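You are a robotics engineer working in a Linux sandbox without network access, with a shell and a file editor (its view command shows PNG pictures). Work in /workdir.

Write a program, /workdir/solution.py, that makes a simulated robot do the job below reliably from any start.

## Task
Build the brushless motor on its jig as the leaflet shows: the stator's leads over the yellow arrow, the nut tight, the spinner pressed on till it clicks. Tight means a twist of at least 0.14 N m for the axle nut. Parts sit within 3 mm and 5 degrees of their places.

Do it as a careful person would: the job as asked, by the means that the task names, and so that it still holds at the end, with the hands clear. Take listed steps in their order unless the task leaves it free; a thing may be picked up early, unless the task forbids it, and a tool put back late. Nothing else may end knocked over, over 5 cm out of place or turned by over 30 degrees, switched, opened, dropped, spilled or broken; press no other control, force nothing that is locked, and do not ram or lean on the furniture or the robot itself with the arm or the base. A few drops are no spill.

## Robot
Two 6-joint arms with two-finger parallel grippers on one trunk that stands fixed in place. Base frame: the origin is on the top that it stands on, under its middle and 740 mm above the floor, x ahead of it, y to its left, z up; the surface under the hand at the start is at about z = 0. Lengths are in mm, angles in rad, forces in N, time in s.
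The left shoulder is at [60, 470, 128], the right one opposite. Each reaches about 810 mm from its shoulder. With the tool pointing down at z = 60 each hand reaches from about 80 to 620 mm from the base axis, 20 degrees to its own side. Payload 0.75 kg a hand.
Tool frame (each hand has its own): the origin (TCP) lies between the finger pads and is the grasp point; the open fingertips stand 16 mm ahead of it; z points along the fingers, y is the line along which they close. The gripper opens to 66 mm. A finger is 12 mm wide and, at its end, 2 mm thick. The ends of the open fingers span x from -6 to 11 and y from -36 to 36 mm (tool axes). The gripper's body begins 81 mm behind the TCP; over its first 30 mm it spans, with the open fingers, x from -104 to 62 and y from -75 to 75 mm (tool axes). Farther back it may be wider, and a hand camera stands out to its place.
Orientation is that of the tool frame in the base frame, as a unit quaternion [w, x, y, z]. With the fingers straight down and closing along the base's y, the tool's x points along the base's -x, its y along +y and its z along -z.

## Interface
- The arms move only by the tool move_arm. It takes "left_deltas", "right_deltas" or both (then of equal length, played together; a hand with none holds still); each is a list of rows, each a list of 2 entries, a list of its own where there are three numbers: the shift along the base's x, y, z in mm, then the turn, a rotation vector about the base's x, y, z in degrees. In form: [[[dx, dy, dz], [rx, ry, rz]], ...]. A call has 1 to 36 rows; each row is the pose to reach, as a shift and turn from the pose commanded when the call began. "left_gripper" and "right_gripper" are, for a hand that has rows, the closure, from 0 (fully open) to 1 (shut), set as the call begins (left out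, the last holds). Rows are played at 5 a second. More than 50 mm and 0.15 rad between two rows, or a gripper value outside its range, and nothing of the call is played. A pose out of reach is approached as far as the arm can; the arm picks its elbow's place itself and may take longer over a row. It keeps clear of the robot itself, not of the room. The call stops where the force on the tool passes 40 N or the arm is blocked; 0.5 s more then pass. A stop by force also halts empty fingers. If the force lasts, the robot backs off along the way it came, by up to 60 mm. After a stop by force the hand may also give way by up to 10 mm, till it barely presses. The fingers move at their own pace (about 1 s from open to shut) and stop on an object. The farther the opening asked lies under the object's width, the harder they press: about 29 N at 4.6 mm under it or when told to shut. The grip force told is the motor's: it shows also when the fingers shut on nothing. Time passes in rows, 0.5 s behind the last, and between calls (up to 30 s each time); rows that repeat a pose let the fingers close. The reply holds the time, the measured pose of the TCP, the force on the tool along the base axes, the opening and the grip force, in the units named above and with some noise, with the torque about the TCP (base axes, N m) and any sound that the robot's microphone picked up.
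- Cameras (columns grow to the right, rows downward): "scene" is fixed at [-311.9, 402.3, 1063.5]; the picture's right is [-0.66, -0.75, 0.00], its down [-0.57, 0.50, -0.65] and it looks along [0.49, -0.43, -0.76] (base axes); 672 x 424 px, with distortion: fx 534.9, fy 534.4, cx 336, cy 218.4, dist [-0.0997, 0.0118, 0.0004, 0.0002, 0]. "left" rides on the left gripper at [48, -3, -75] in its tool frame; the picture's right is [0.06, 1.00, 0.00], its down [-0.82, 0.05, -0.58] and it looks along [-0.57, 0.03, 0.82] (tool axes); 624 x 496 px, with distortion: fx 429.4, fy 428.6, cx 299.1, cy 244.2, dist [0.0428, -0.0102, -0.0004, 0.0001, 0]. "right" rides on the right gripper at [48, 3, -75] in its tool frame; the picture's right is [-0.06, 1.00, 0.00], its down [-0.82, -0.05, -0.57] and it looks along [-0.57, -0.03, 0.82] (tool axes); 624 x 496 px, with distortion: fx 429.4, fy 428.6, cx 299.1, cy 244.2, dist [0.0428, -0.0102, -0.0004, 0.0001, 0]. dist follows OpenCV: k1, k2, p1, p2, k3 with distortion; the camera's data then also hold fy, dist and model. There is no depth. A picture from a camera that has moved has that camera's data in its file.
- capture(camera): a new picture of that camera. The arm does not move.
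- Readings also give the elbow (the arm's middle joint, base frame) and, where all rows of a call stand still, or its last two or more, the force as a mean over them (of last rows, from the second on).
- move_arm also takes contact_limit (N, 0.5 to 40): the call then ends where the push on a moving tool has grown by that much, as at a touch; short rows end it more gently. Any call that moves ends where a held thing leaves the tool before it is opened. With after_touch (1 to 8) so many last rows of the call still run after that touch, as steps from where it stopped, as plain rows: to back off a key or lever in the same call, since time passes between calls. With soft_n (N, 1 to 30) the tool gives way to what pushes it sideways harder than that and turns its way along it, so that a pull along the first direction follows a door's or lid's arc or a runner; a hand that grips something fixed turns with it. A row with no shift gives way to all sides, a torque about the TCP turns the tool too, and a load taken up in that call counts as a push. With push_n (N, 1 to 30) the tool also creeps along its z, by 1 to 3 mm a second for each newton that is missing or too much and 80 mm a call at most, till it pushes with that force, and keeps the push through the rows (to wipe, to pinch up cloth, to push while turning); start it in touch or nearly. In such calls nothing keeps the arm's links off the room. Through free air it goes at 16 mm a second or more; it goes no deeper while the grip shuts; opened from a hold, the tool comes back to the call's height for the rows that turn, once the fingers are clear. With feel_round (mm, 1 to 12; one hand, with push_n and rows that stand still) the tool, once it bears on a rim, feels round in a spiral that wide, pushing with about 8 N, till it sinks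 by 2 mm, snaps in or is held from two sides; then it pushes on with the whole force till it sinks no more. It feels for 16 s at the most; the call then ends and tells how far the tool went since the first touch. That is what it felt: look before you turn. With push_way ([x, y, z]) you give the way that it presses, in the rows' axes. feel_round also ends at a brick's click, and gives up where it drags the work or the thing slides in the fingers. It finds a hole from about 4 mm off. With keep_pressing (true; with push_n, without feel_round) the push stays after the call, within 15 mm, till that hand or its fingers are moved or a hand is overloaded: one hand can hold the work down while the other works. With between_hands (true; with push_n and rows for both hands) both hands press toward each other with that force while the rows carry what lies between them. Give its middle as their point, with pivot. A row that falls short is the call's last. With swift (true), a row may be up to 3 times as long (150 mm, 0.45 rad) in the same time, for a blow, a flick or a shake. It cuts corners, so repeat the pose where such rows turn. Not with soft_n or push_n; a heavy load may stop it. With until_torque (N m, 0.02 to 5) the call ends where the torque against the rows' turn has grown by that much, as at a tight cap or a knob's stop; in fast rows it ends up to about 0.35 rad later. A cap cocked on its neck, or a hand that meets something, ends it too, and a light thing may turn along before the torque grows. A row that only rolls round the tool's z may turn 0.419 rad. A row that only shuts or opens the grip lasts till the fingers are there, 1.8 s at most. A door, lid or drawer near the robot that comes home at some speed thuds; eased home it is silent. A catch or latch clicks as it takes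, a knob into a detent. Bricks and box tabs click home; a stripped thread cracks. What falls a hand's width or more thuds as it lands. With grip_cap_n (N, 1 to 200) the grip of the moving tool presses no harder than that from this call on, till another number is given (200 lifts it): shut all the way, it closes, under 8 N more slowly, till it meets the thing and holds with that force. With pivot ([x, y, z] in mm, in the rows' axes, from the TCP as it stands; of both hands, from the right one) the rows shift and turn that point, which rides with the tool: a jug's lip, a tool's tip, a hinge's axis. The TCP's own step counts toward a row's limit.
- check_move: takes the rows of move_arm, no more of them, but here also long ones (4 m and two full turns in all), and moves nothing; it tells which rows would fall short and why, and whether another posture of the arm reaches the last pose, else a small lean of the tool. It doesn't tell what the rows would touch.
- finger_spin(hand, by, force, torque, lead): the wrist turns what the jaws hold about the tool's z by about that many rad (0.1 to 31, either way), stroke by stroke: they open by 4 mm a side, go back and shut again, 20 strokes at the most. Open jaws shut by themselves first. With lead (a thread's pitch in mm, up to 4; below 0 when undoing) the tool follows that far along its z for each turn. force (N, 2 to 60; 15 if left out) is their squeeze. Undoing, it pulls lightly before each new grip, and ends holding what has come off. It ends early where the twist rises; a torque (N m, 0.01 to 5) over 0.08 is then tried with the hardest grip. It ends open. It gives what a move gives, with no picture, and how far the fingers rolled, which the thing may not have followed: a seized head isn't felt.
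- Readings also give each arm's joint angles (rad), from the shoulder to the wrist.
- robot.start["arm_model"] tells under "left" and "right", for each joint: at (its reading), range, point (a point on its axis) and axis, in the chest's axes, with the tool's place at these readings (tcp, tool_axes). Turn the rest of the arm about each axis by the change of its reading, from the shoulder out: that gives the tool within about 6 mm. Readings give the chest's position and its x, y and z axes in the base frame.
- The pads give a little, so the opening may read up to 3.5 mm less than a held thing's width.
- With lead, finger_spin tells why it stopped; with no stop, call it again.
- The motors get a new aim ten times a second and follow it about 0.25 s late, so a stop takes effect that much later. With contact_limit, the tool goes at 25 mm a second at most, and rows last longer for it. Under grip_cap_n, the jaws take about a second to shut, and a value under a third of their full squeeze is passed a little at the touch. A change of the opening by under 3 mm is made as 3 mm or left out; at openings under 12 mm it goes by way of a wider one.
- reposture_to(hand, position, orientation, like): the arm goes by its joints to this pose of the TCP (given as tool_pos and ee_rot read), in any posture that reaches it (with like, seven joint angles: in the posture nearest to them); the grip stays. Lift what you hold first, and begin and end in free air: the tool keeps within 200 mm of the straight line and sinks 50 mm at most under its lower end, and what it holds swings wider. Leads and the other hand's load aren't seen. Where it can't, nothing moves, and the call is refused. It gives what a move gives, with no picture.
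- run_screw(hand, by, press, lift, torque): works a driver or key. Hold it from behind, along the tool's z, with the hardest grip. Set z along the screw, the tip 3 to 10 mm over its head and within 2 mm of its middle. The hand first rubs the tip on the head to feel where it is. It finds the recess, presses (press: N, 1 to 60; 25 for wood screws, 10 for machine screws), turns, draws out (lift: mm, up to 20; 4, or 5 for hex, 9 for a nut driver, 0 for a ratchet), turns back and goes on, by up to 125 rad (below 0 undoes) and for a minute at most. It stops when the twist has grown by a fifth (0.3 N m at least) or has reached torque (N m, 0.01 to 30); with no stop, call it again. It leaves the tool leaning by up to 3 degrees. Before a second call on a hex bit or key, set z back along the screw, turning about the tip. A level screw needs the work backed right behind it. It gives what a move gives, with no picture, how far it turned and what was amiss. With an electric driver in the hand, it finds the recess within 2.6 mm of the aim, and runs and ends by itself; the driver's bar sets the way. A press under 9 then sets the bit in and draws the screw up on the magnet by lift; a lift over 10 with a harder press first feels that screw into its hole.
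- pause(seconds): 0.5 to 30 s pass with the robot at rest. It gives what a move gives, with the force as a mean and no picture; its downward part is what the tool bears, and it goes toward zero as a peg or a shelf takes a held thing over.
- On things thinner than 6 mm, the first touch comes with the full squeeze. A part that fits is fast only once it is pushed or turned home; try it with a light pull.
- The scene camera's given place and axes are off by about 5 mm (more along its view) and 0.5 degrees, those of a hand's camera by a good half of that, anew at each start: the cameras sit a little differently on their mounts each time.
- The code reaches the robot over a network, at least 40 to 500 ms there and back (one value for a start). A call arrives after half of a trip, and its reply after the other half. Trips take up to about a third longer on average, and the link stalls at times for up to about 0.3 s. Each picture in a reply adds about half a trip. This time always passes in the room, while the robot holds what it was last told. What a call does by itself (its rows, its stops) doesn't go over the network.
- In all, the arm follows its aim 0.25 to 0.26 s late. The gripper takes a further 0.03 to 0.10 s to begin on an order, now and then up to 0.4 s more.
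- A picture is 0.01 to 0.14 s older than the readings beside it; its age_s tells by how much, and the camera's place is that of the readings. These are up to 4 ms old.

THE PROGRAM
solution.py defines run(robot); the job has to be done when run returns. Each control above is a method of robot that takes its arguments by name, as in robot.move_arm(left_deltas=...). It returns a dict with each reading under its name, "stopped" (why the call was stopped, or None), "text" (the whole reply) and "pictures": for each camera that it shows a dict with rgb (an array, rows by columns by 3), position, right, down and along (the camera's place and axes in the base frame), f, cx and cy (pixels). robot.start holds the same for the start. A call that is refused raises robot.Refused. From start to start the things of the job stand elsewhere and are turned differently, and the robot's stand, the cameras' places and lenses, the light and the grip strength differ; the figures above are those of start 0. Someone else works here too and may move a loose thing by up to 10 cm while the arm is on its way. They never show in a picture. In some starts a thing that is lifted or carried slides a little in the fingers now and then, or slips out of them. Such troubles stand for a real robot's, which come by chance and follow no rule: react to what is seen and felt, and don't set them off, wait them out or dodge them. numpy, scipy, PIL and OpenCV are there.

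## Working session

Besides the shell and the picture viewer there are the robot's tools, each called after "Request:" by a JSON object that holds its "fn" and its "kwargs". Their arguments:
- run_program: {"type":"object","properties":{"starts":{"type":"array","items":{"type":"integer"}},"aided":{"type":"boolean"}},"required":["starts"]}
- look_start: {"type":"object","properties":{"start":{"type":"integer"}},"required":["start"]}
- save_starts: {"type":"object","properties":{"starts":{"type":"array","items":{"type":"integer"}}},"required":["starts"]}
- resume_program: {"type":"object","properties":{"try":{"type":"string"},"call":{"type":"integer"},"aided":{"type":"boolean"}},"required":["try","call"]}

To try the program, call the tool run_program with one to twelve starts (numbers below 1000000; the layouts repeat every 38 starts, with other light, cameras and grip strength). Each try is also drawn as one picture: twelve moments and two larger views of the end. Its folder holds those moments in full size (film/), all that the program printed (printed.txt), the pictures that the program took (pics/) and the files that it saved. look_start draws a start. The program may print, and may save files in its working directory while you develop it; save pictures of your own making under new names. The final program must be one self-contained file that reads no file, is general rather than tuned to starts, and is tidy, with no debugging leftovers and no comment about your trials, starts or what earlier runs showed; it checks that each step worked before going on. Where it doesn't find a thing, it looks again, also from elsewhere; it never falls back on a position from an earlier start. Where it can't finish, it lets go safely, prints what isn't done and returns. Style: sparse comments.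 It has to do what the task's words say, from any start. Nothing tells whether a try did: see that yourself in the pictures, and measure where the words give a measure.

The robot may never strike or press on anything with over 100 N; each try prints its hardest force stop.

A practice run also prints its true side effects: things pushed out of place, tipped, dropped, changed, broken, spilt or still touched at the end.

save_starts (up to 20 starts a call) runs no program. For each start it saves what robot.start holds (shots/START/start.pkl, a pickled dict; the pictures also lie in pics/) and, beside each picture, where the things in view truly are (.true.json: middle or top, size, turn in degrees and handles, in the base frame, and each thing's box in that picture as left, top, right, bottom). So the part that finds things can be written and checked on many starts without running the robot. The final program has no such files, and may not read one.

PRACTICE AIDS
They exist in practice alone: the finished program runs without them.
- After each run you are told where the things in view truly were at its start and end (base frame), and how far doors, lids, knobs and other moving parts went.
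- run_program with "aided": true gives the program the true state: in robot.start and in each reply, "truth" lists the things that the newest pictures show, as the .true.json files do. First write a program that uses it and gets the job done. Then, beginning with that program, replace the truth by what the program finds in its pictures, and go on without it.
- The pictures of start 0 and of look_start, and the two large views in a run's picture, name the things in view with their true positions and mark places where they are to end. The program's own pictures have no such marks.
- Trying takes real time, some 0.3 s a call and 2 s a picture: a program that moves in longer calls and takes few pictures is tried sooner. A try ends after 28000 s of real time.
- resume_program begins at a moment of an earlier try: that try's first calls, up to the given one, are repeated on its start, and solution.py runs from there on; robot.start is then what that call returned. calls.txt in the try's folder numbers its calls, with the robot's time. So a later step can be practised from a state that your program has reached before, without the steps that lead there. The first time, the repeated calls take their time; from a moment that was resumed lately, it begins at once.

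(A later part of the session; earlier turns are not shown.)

View /tmp/a154.png

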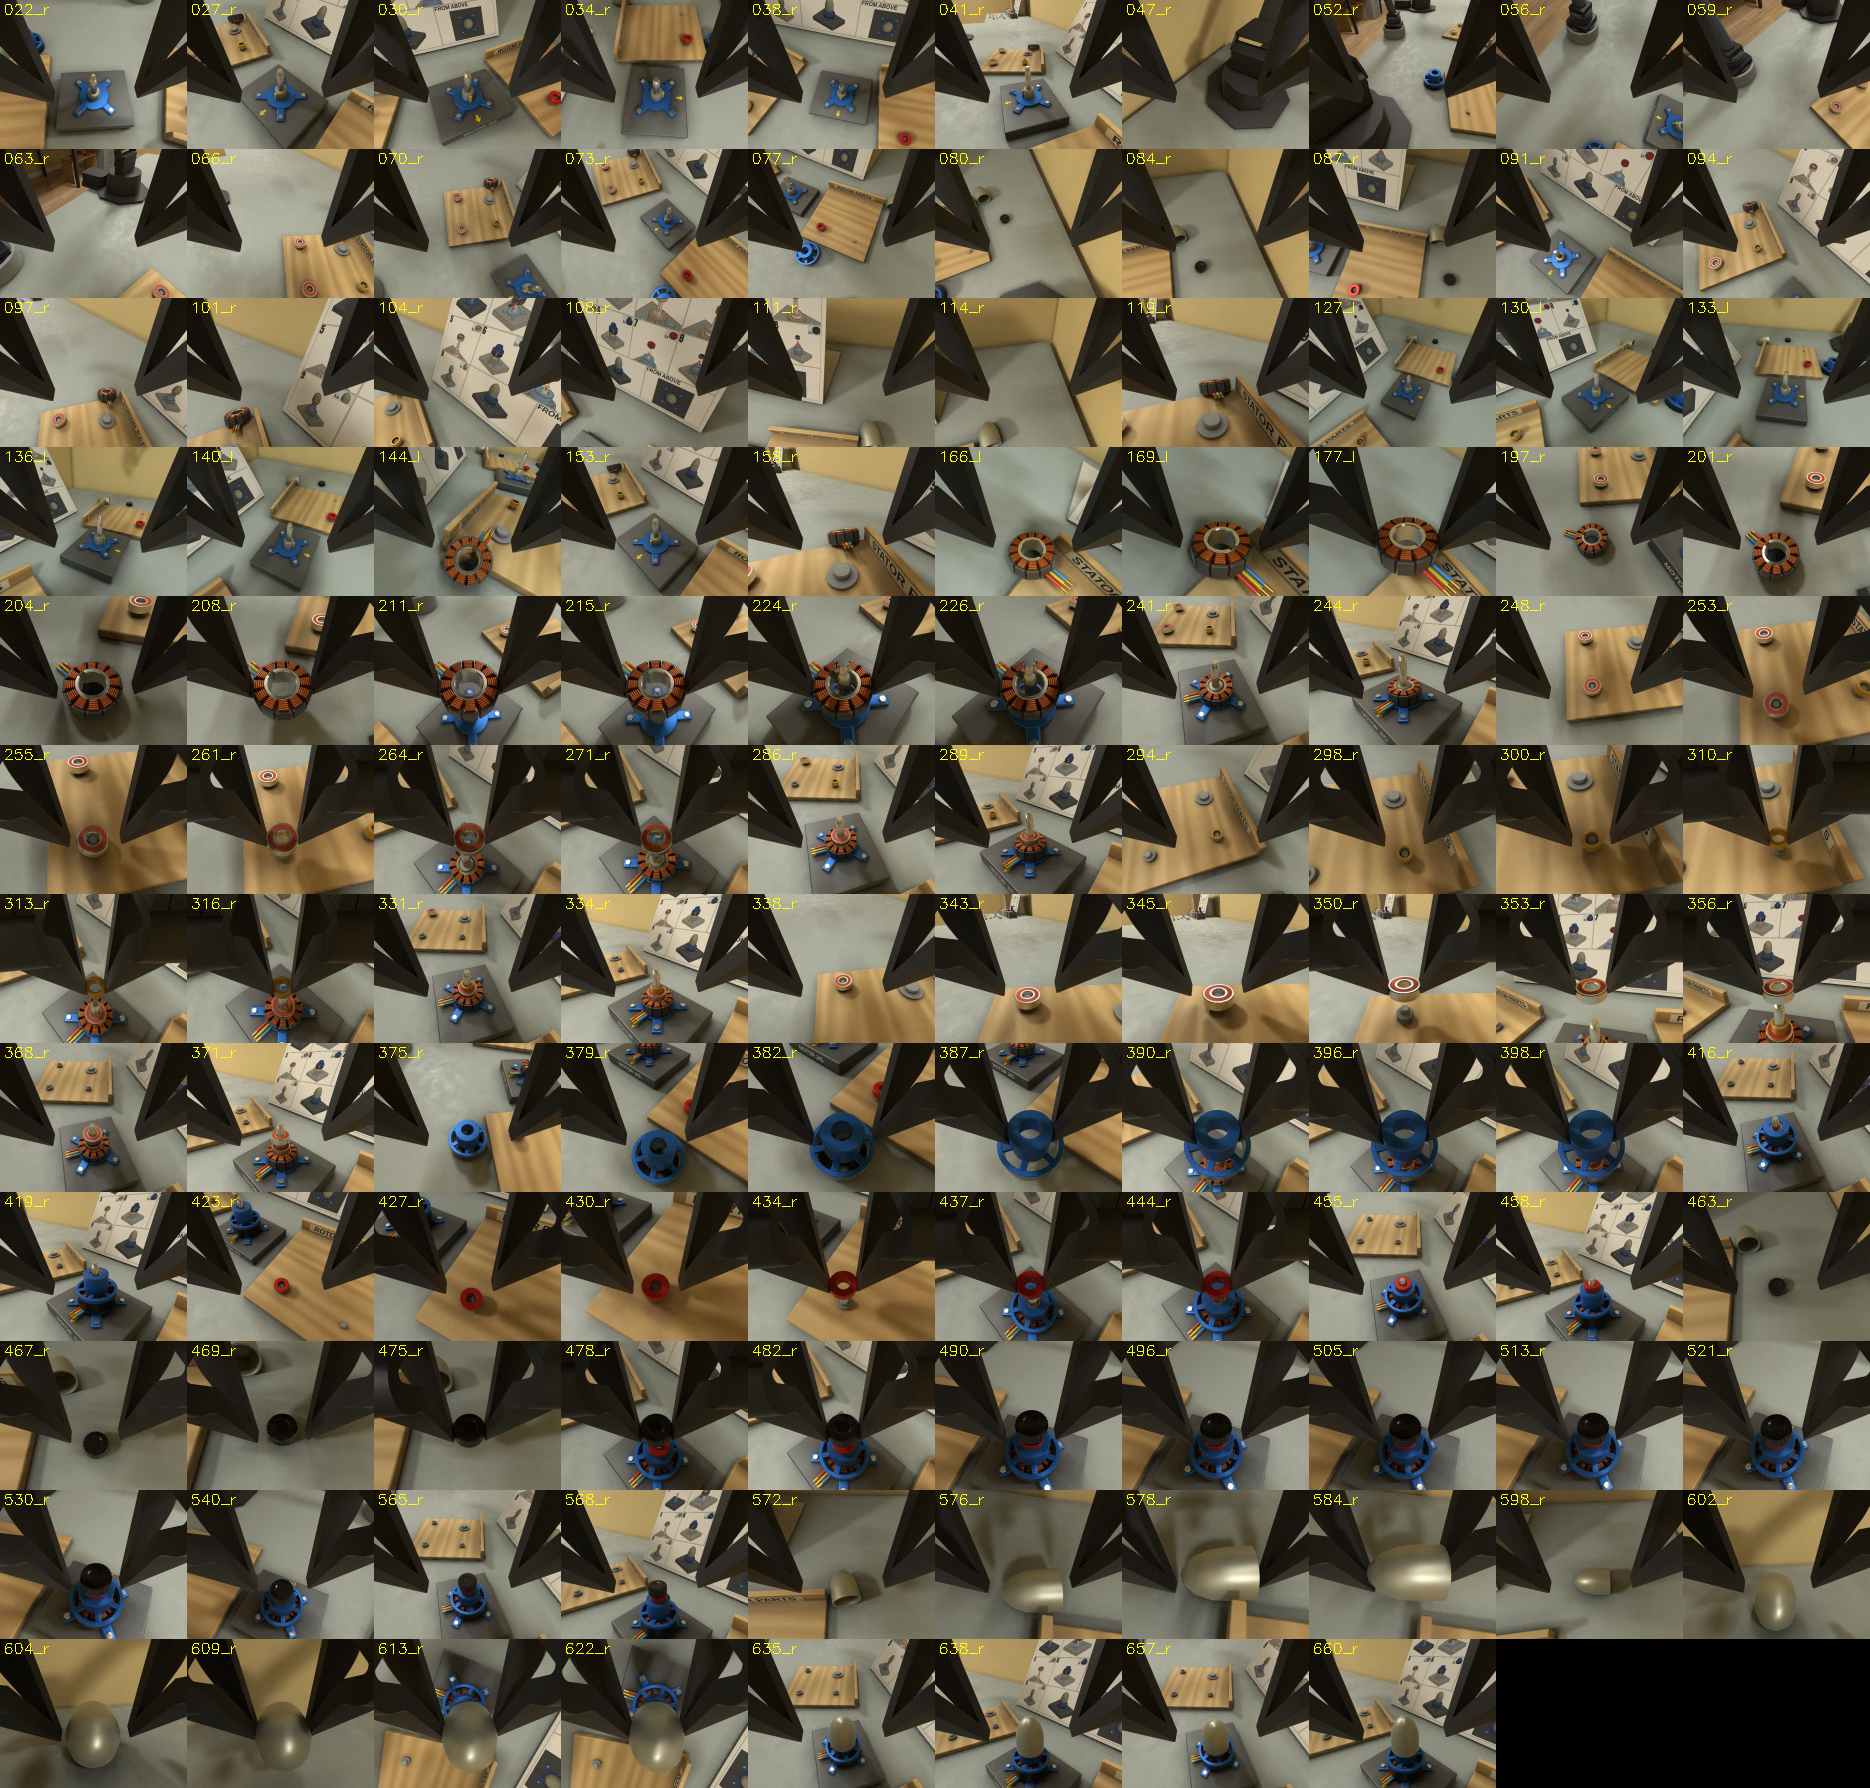

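View /tmp/a160.png

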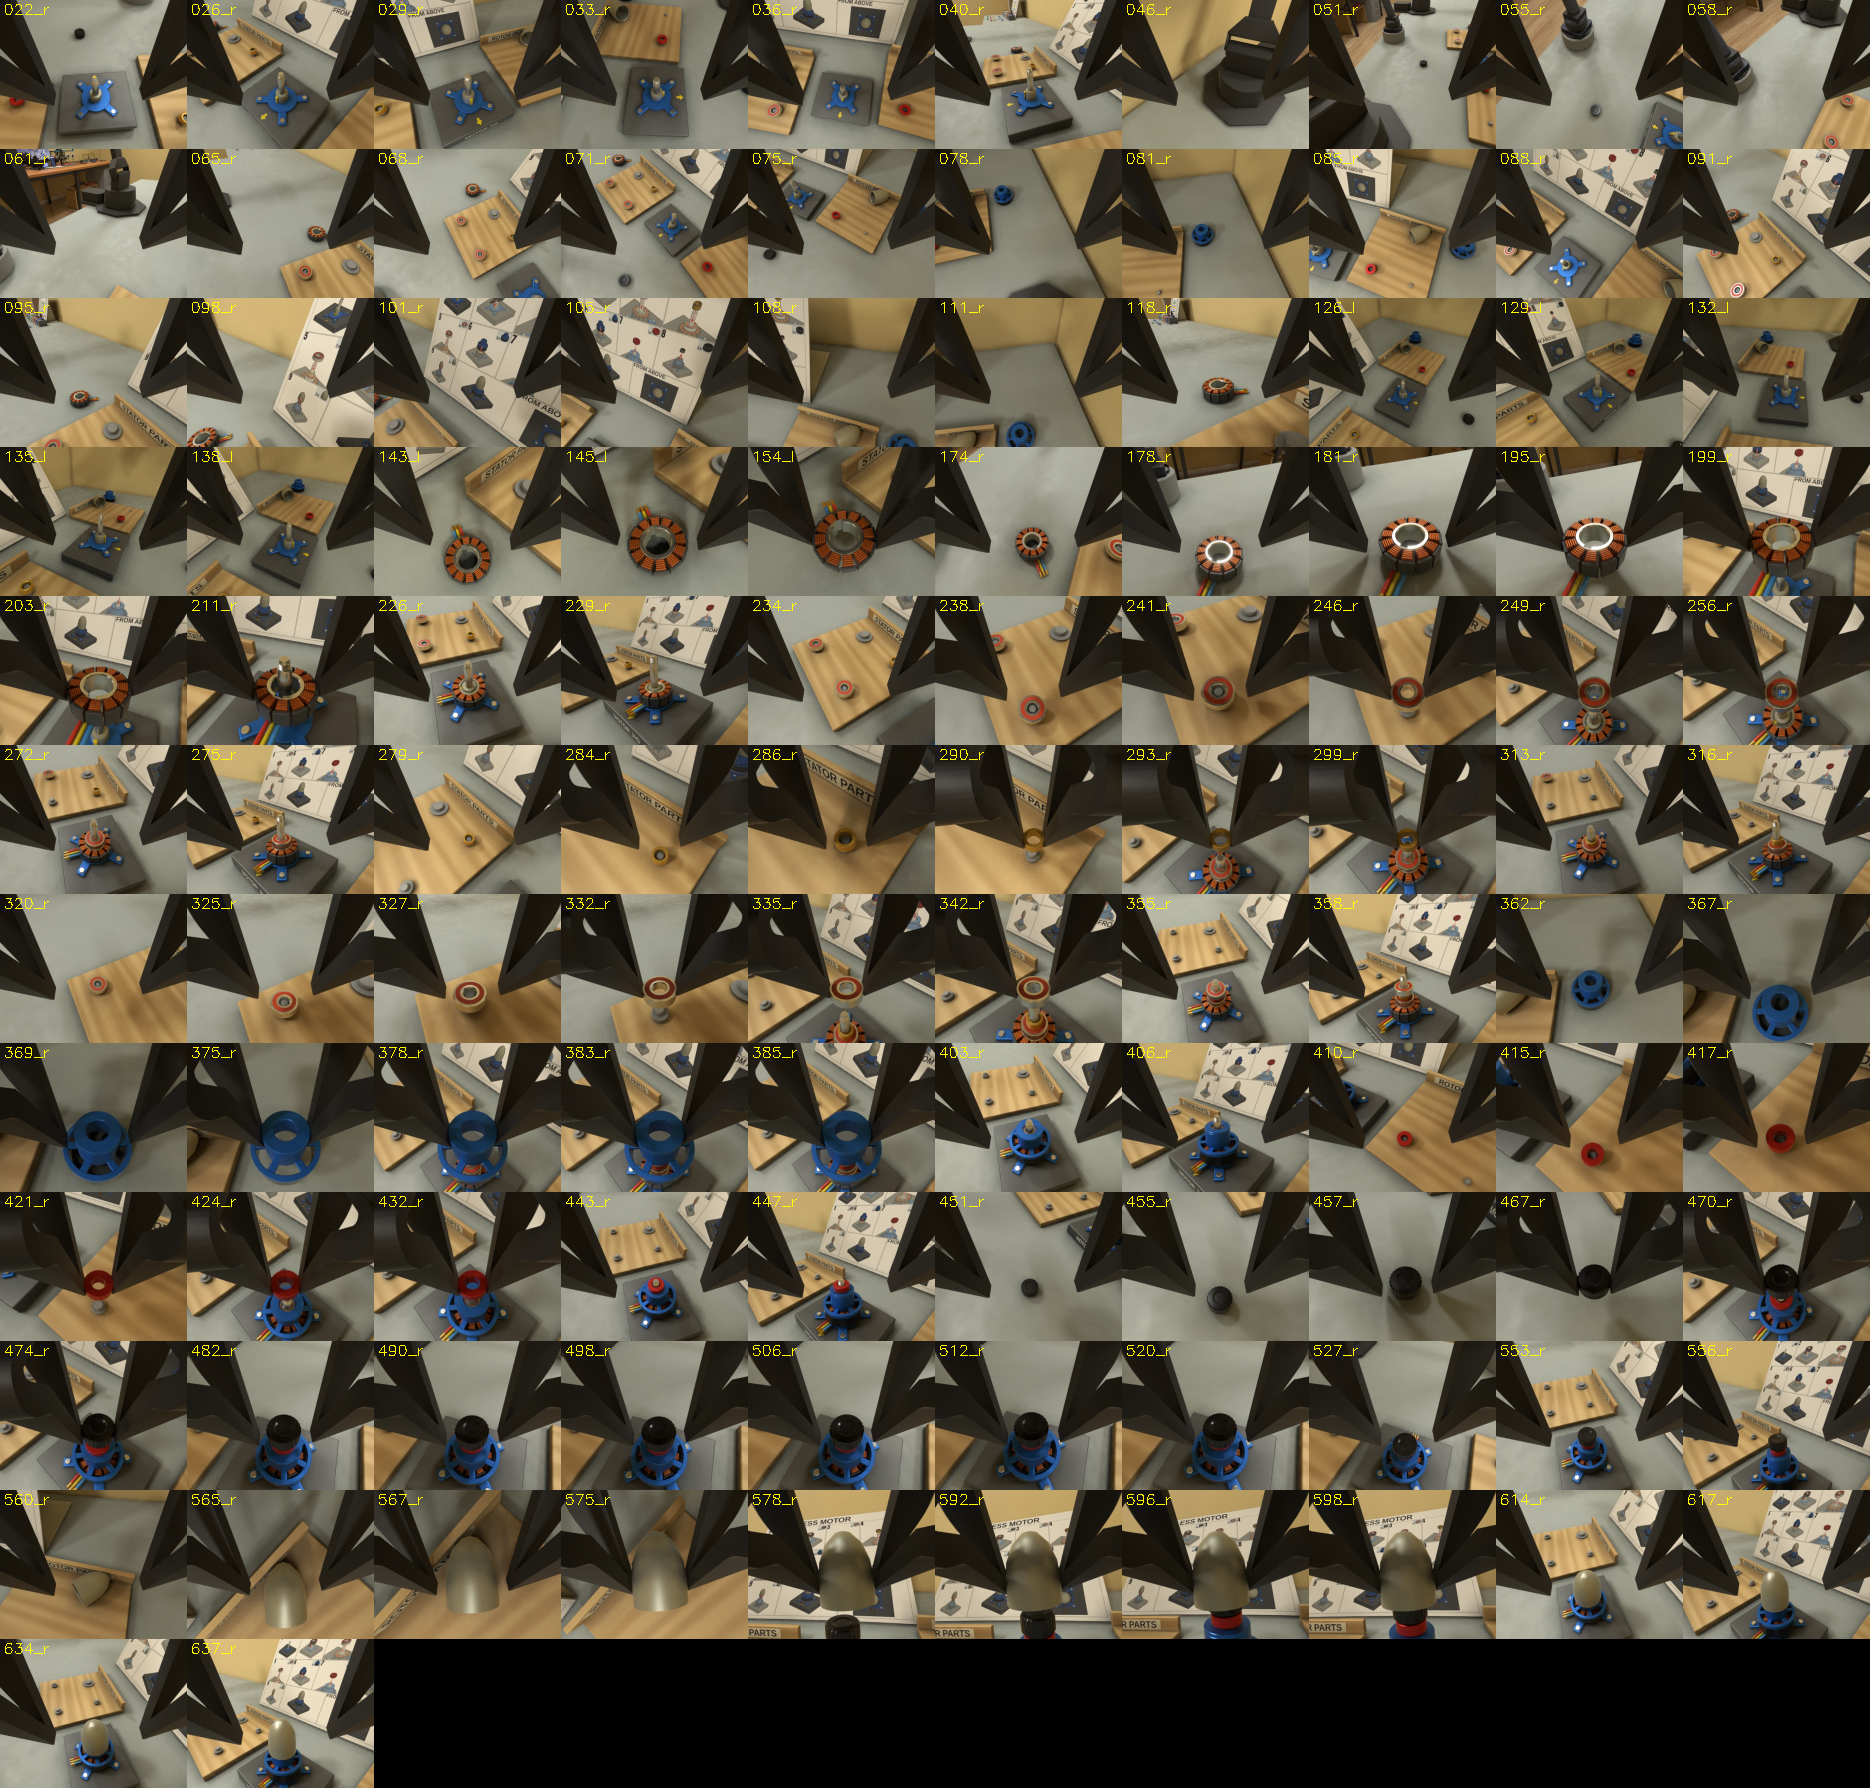

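View /tmp/a161.png

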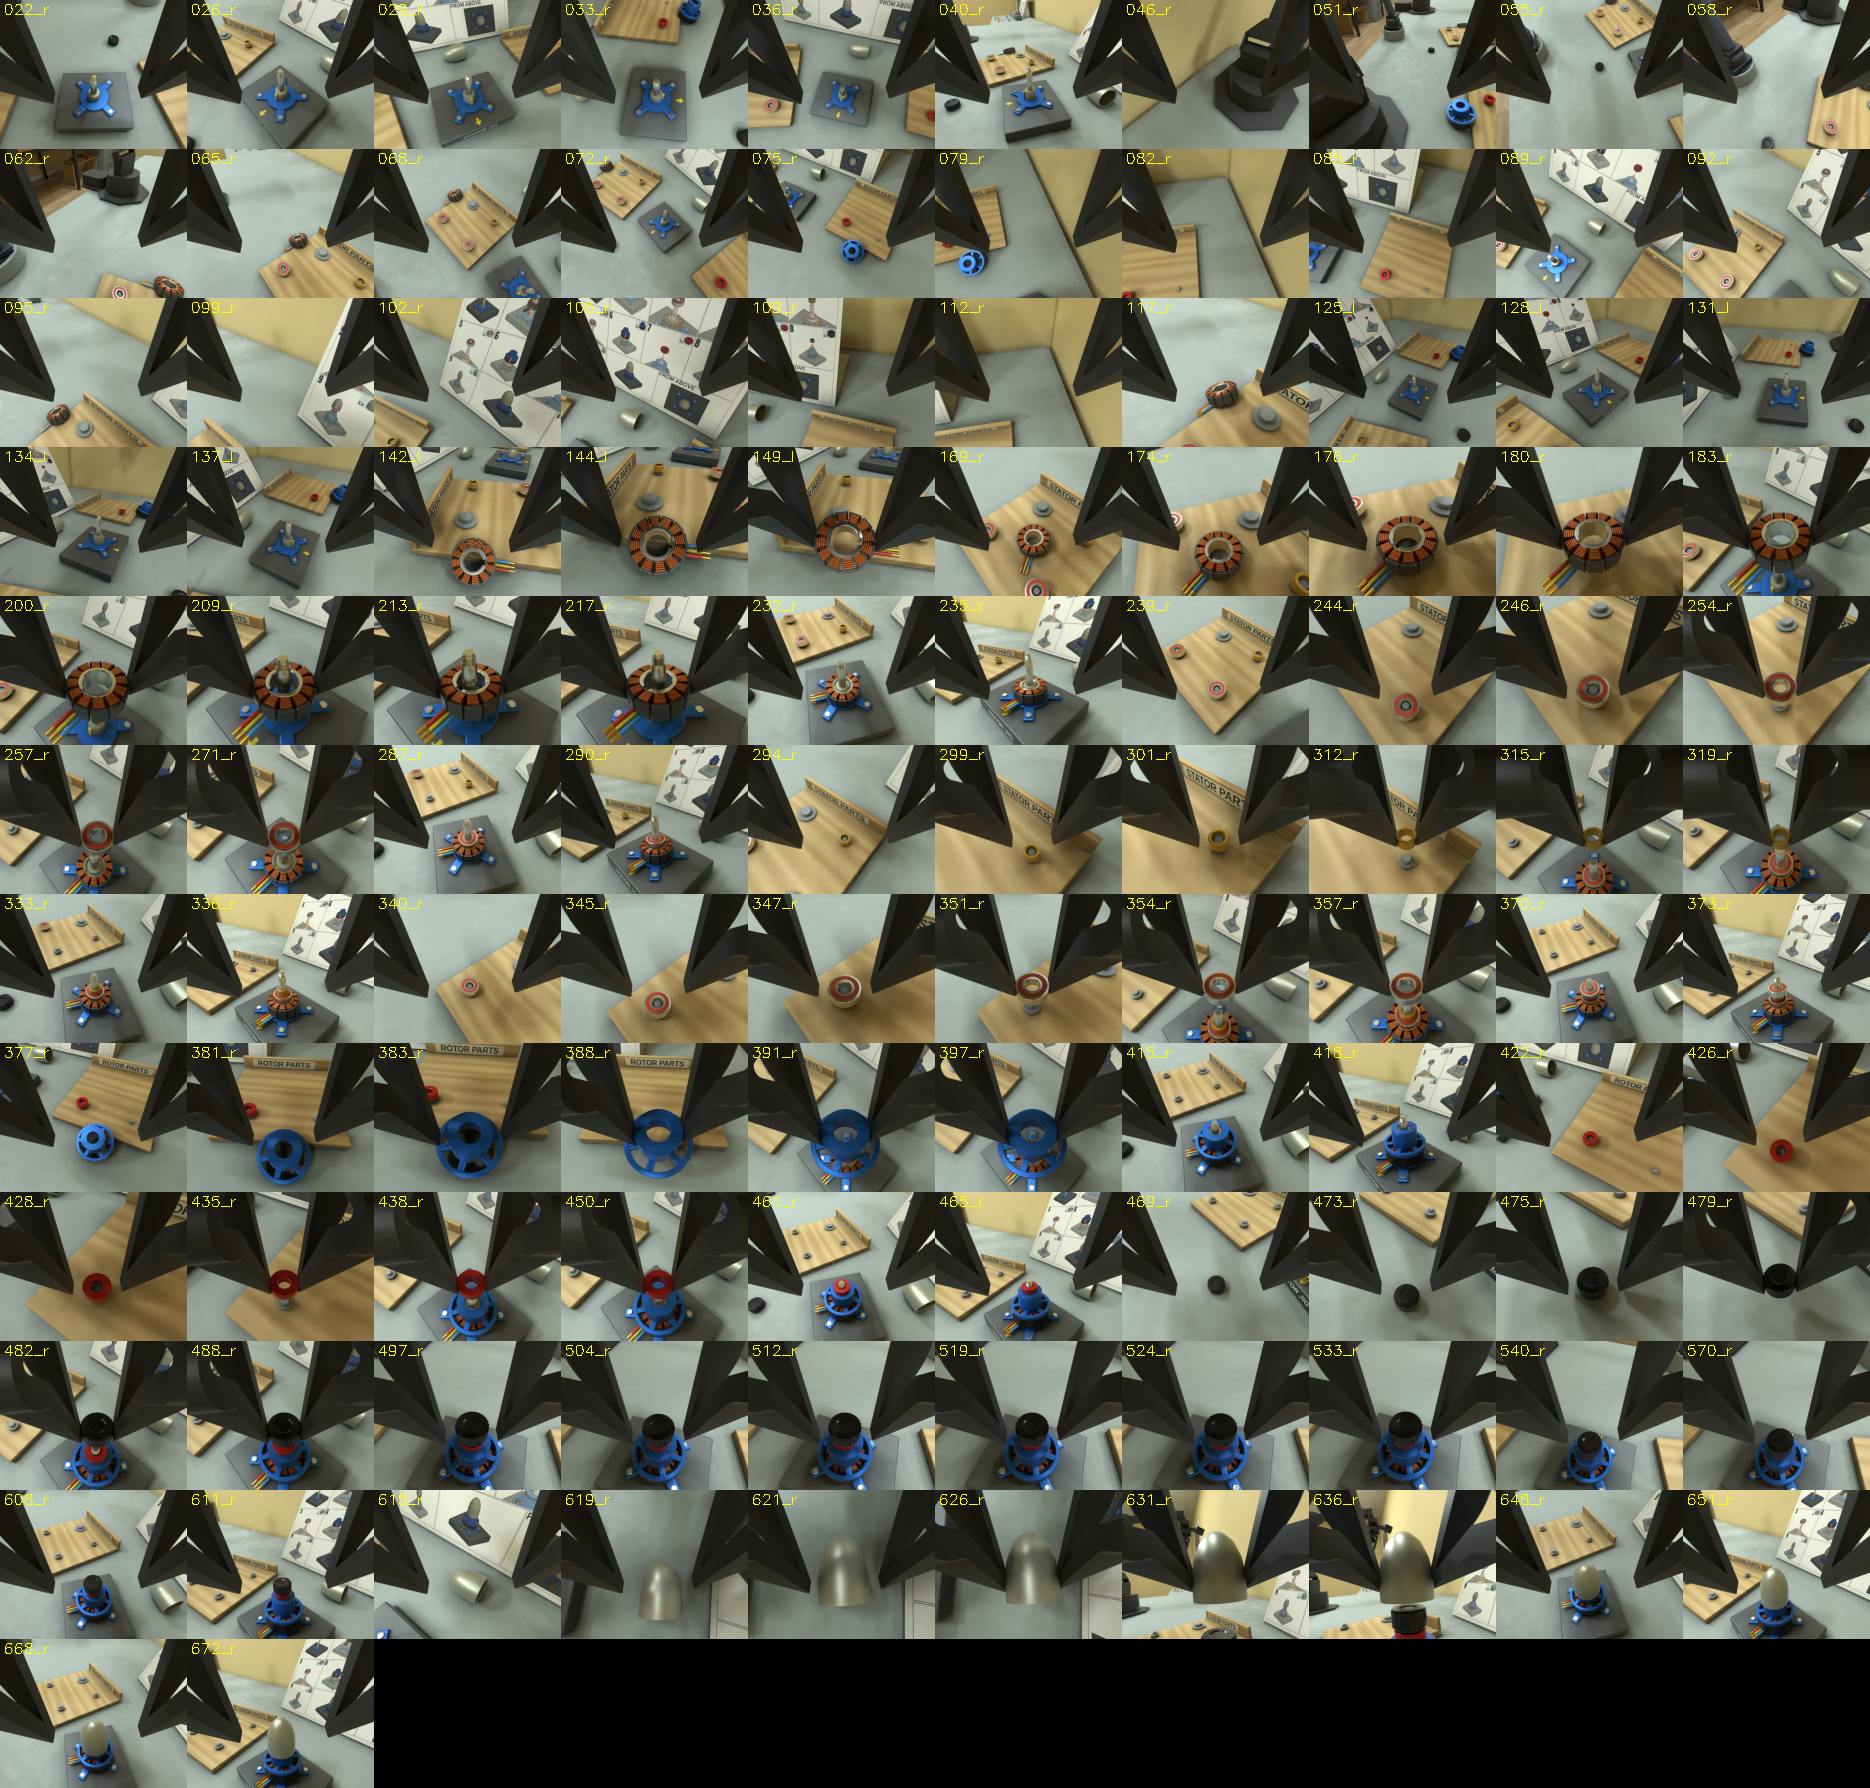

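View /tmp/a164.png

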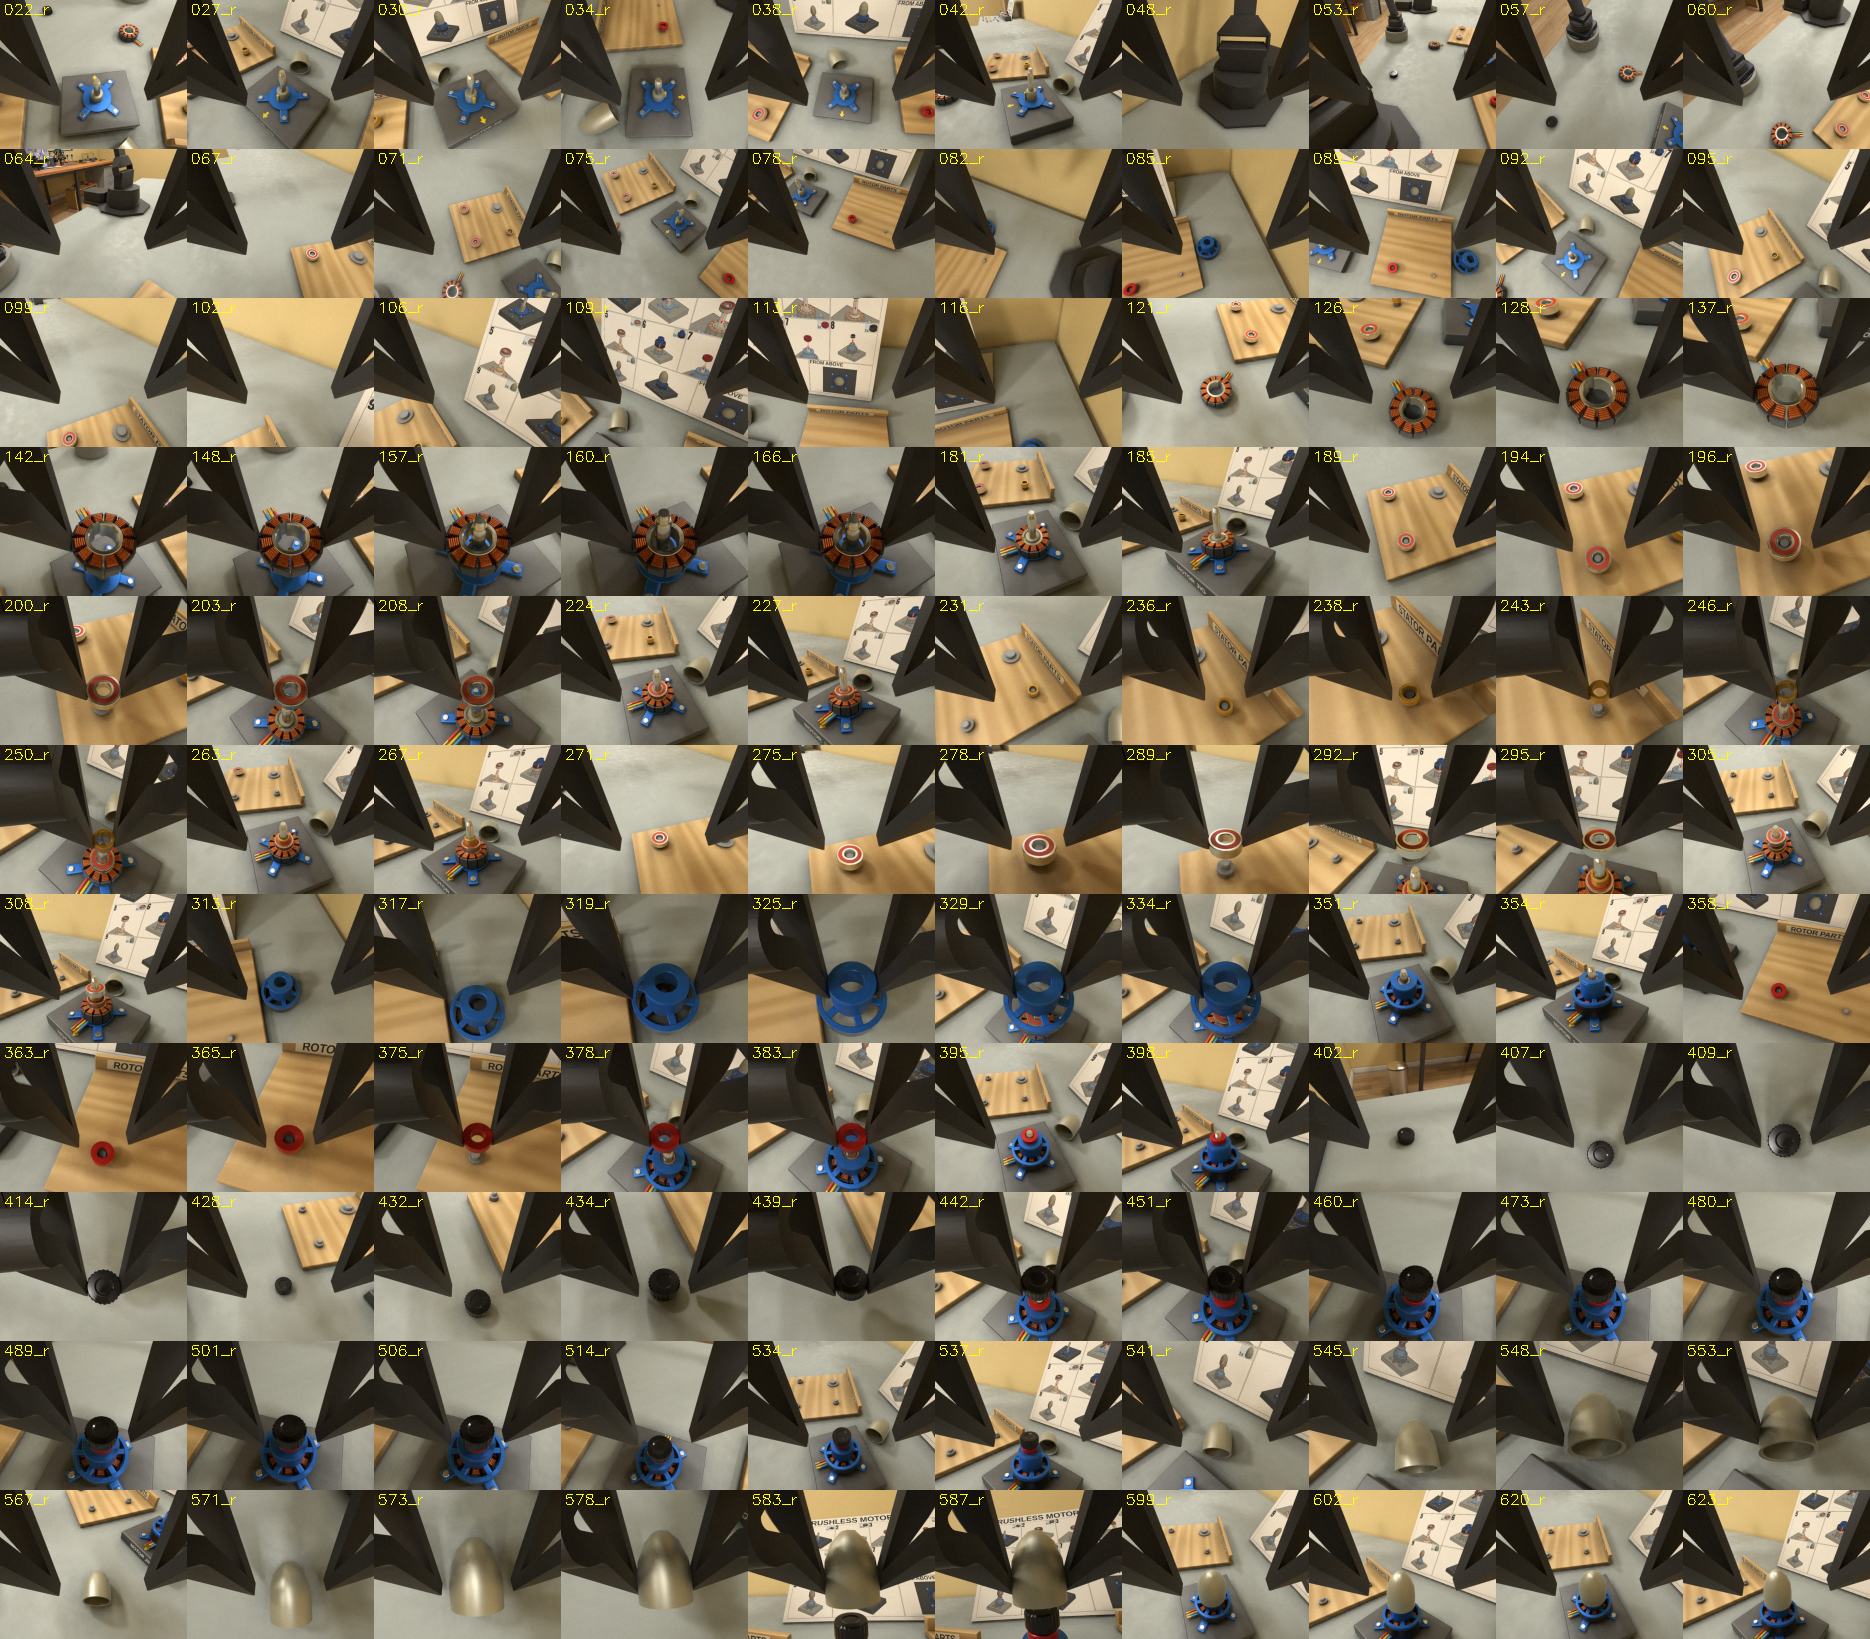

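View /tmp/a151.png

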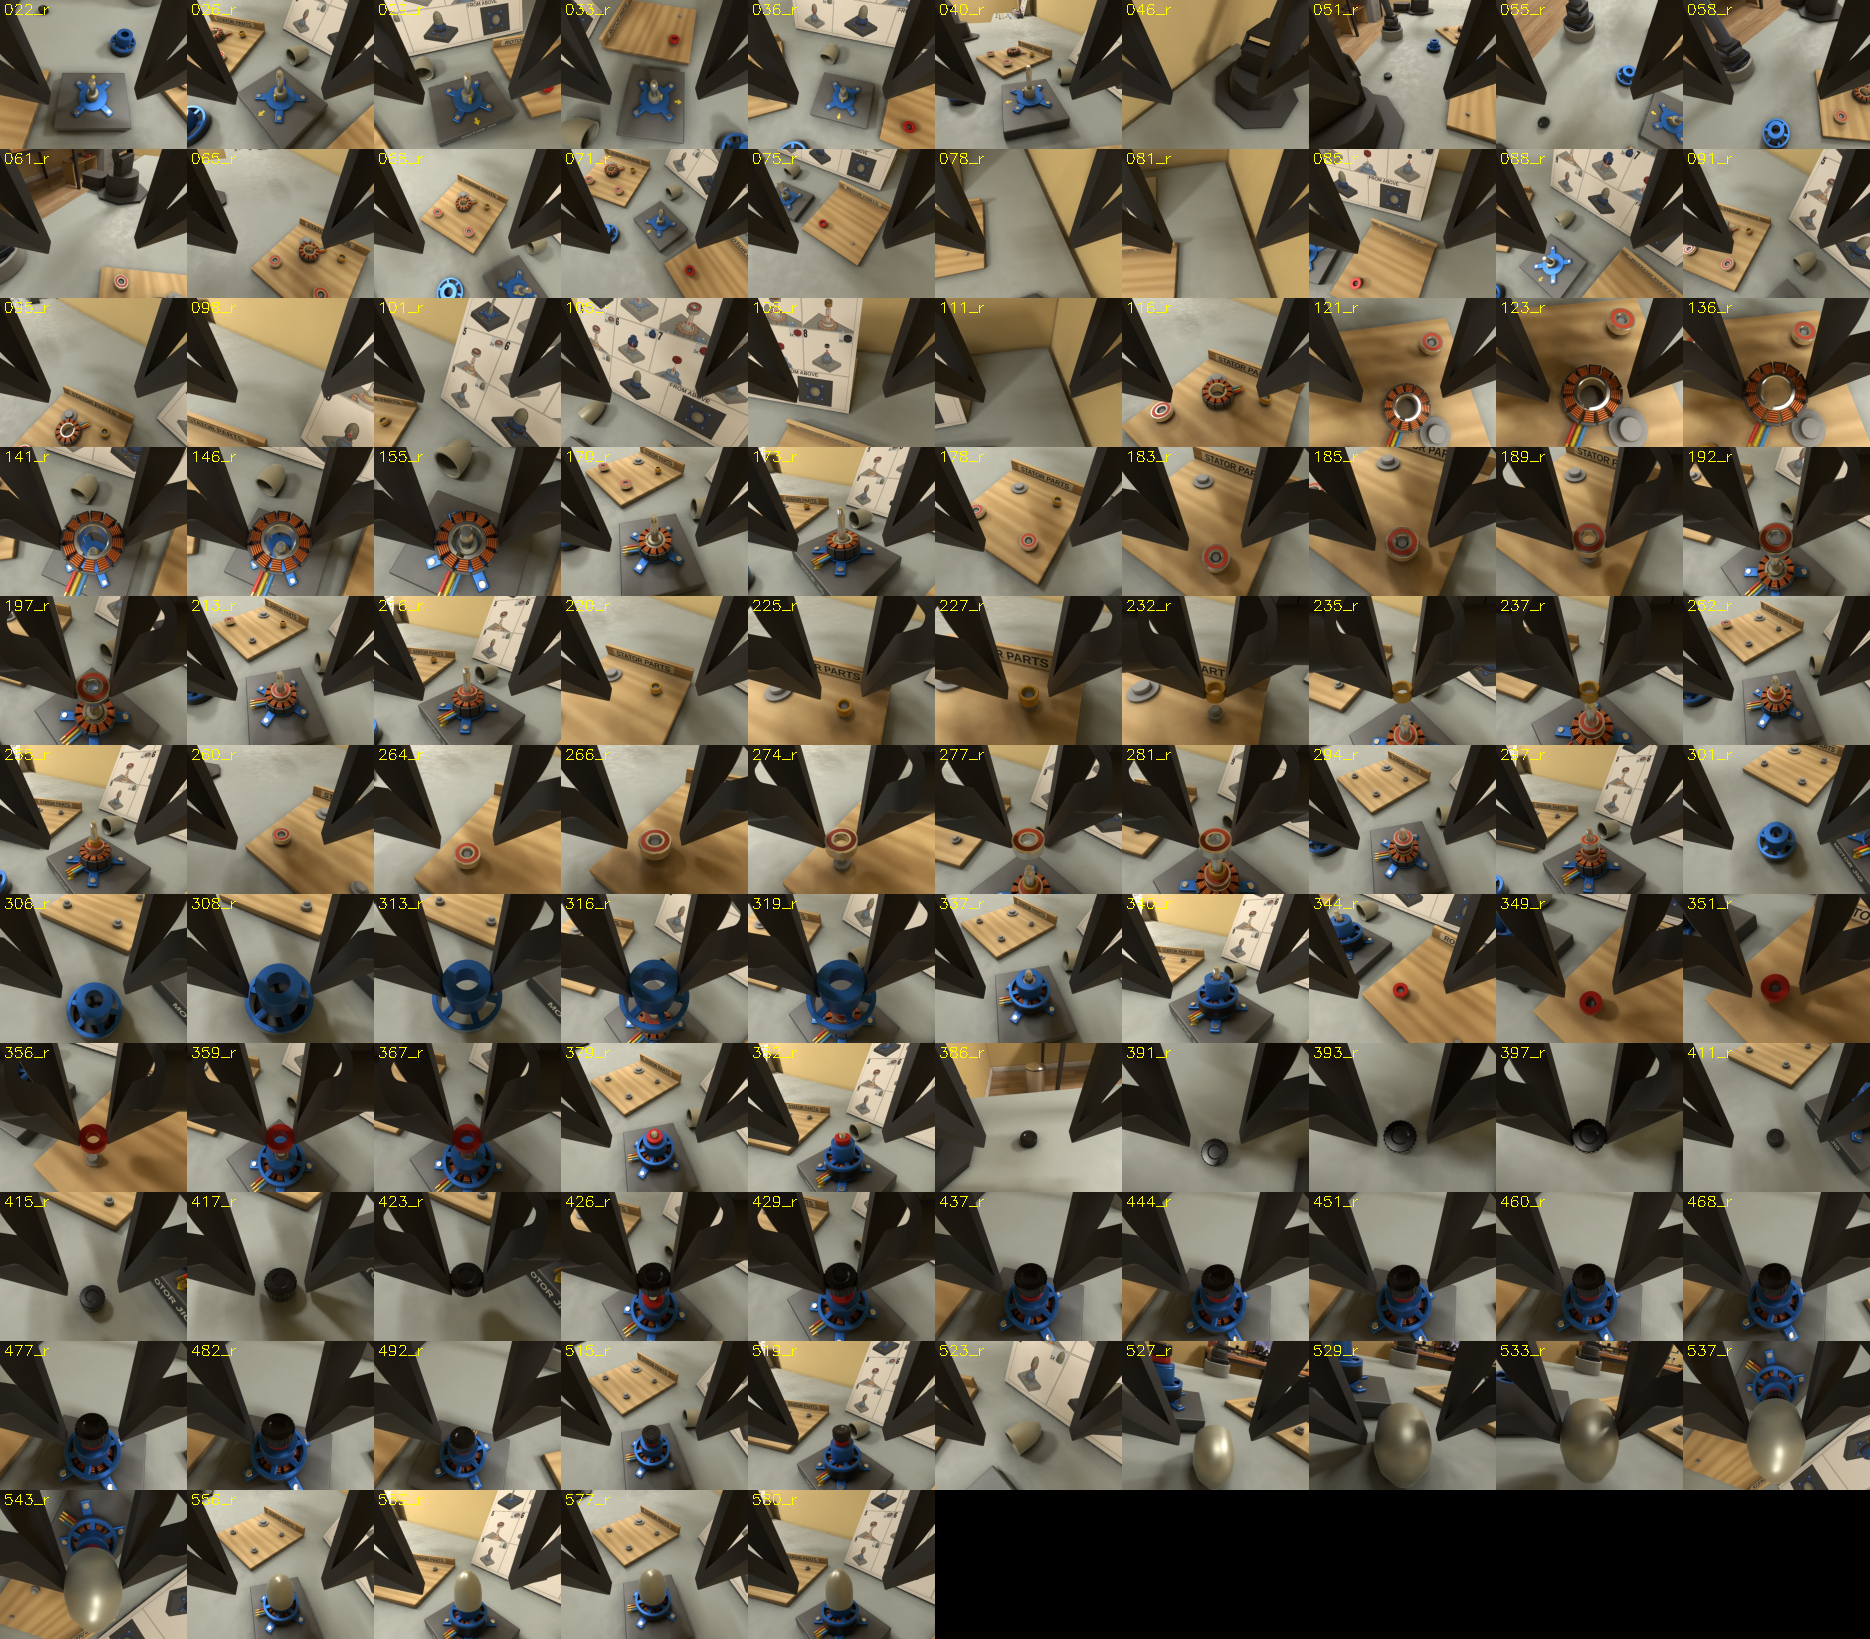

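```bash
cd /workdir; for d in runs/038_* runs/039_*; do cmp -s $d/solution.py solution.py || echo "DIFF $d"; done; echo checked; grep -nE "open\(|imwrite|imread|pickle|truth|np\.load|np\.save|import " solution.py; python3 -c "import ast;ast.parse(open('solution.py').read());print('parses')"
```

```text
checked
2:import contextlib
3:import copy
4:import functools
5:import itertools
7:import cv2
8:import numpy as np
9:from scipy.ndimage import gaussian_filter1d
10:from scipy.optimize import least_squares
11:from scipy.spatial.transform import Rotation
parses
```

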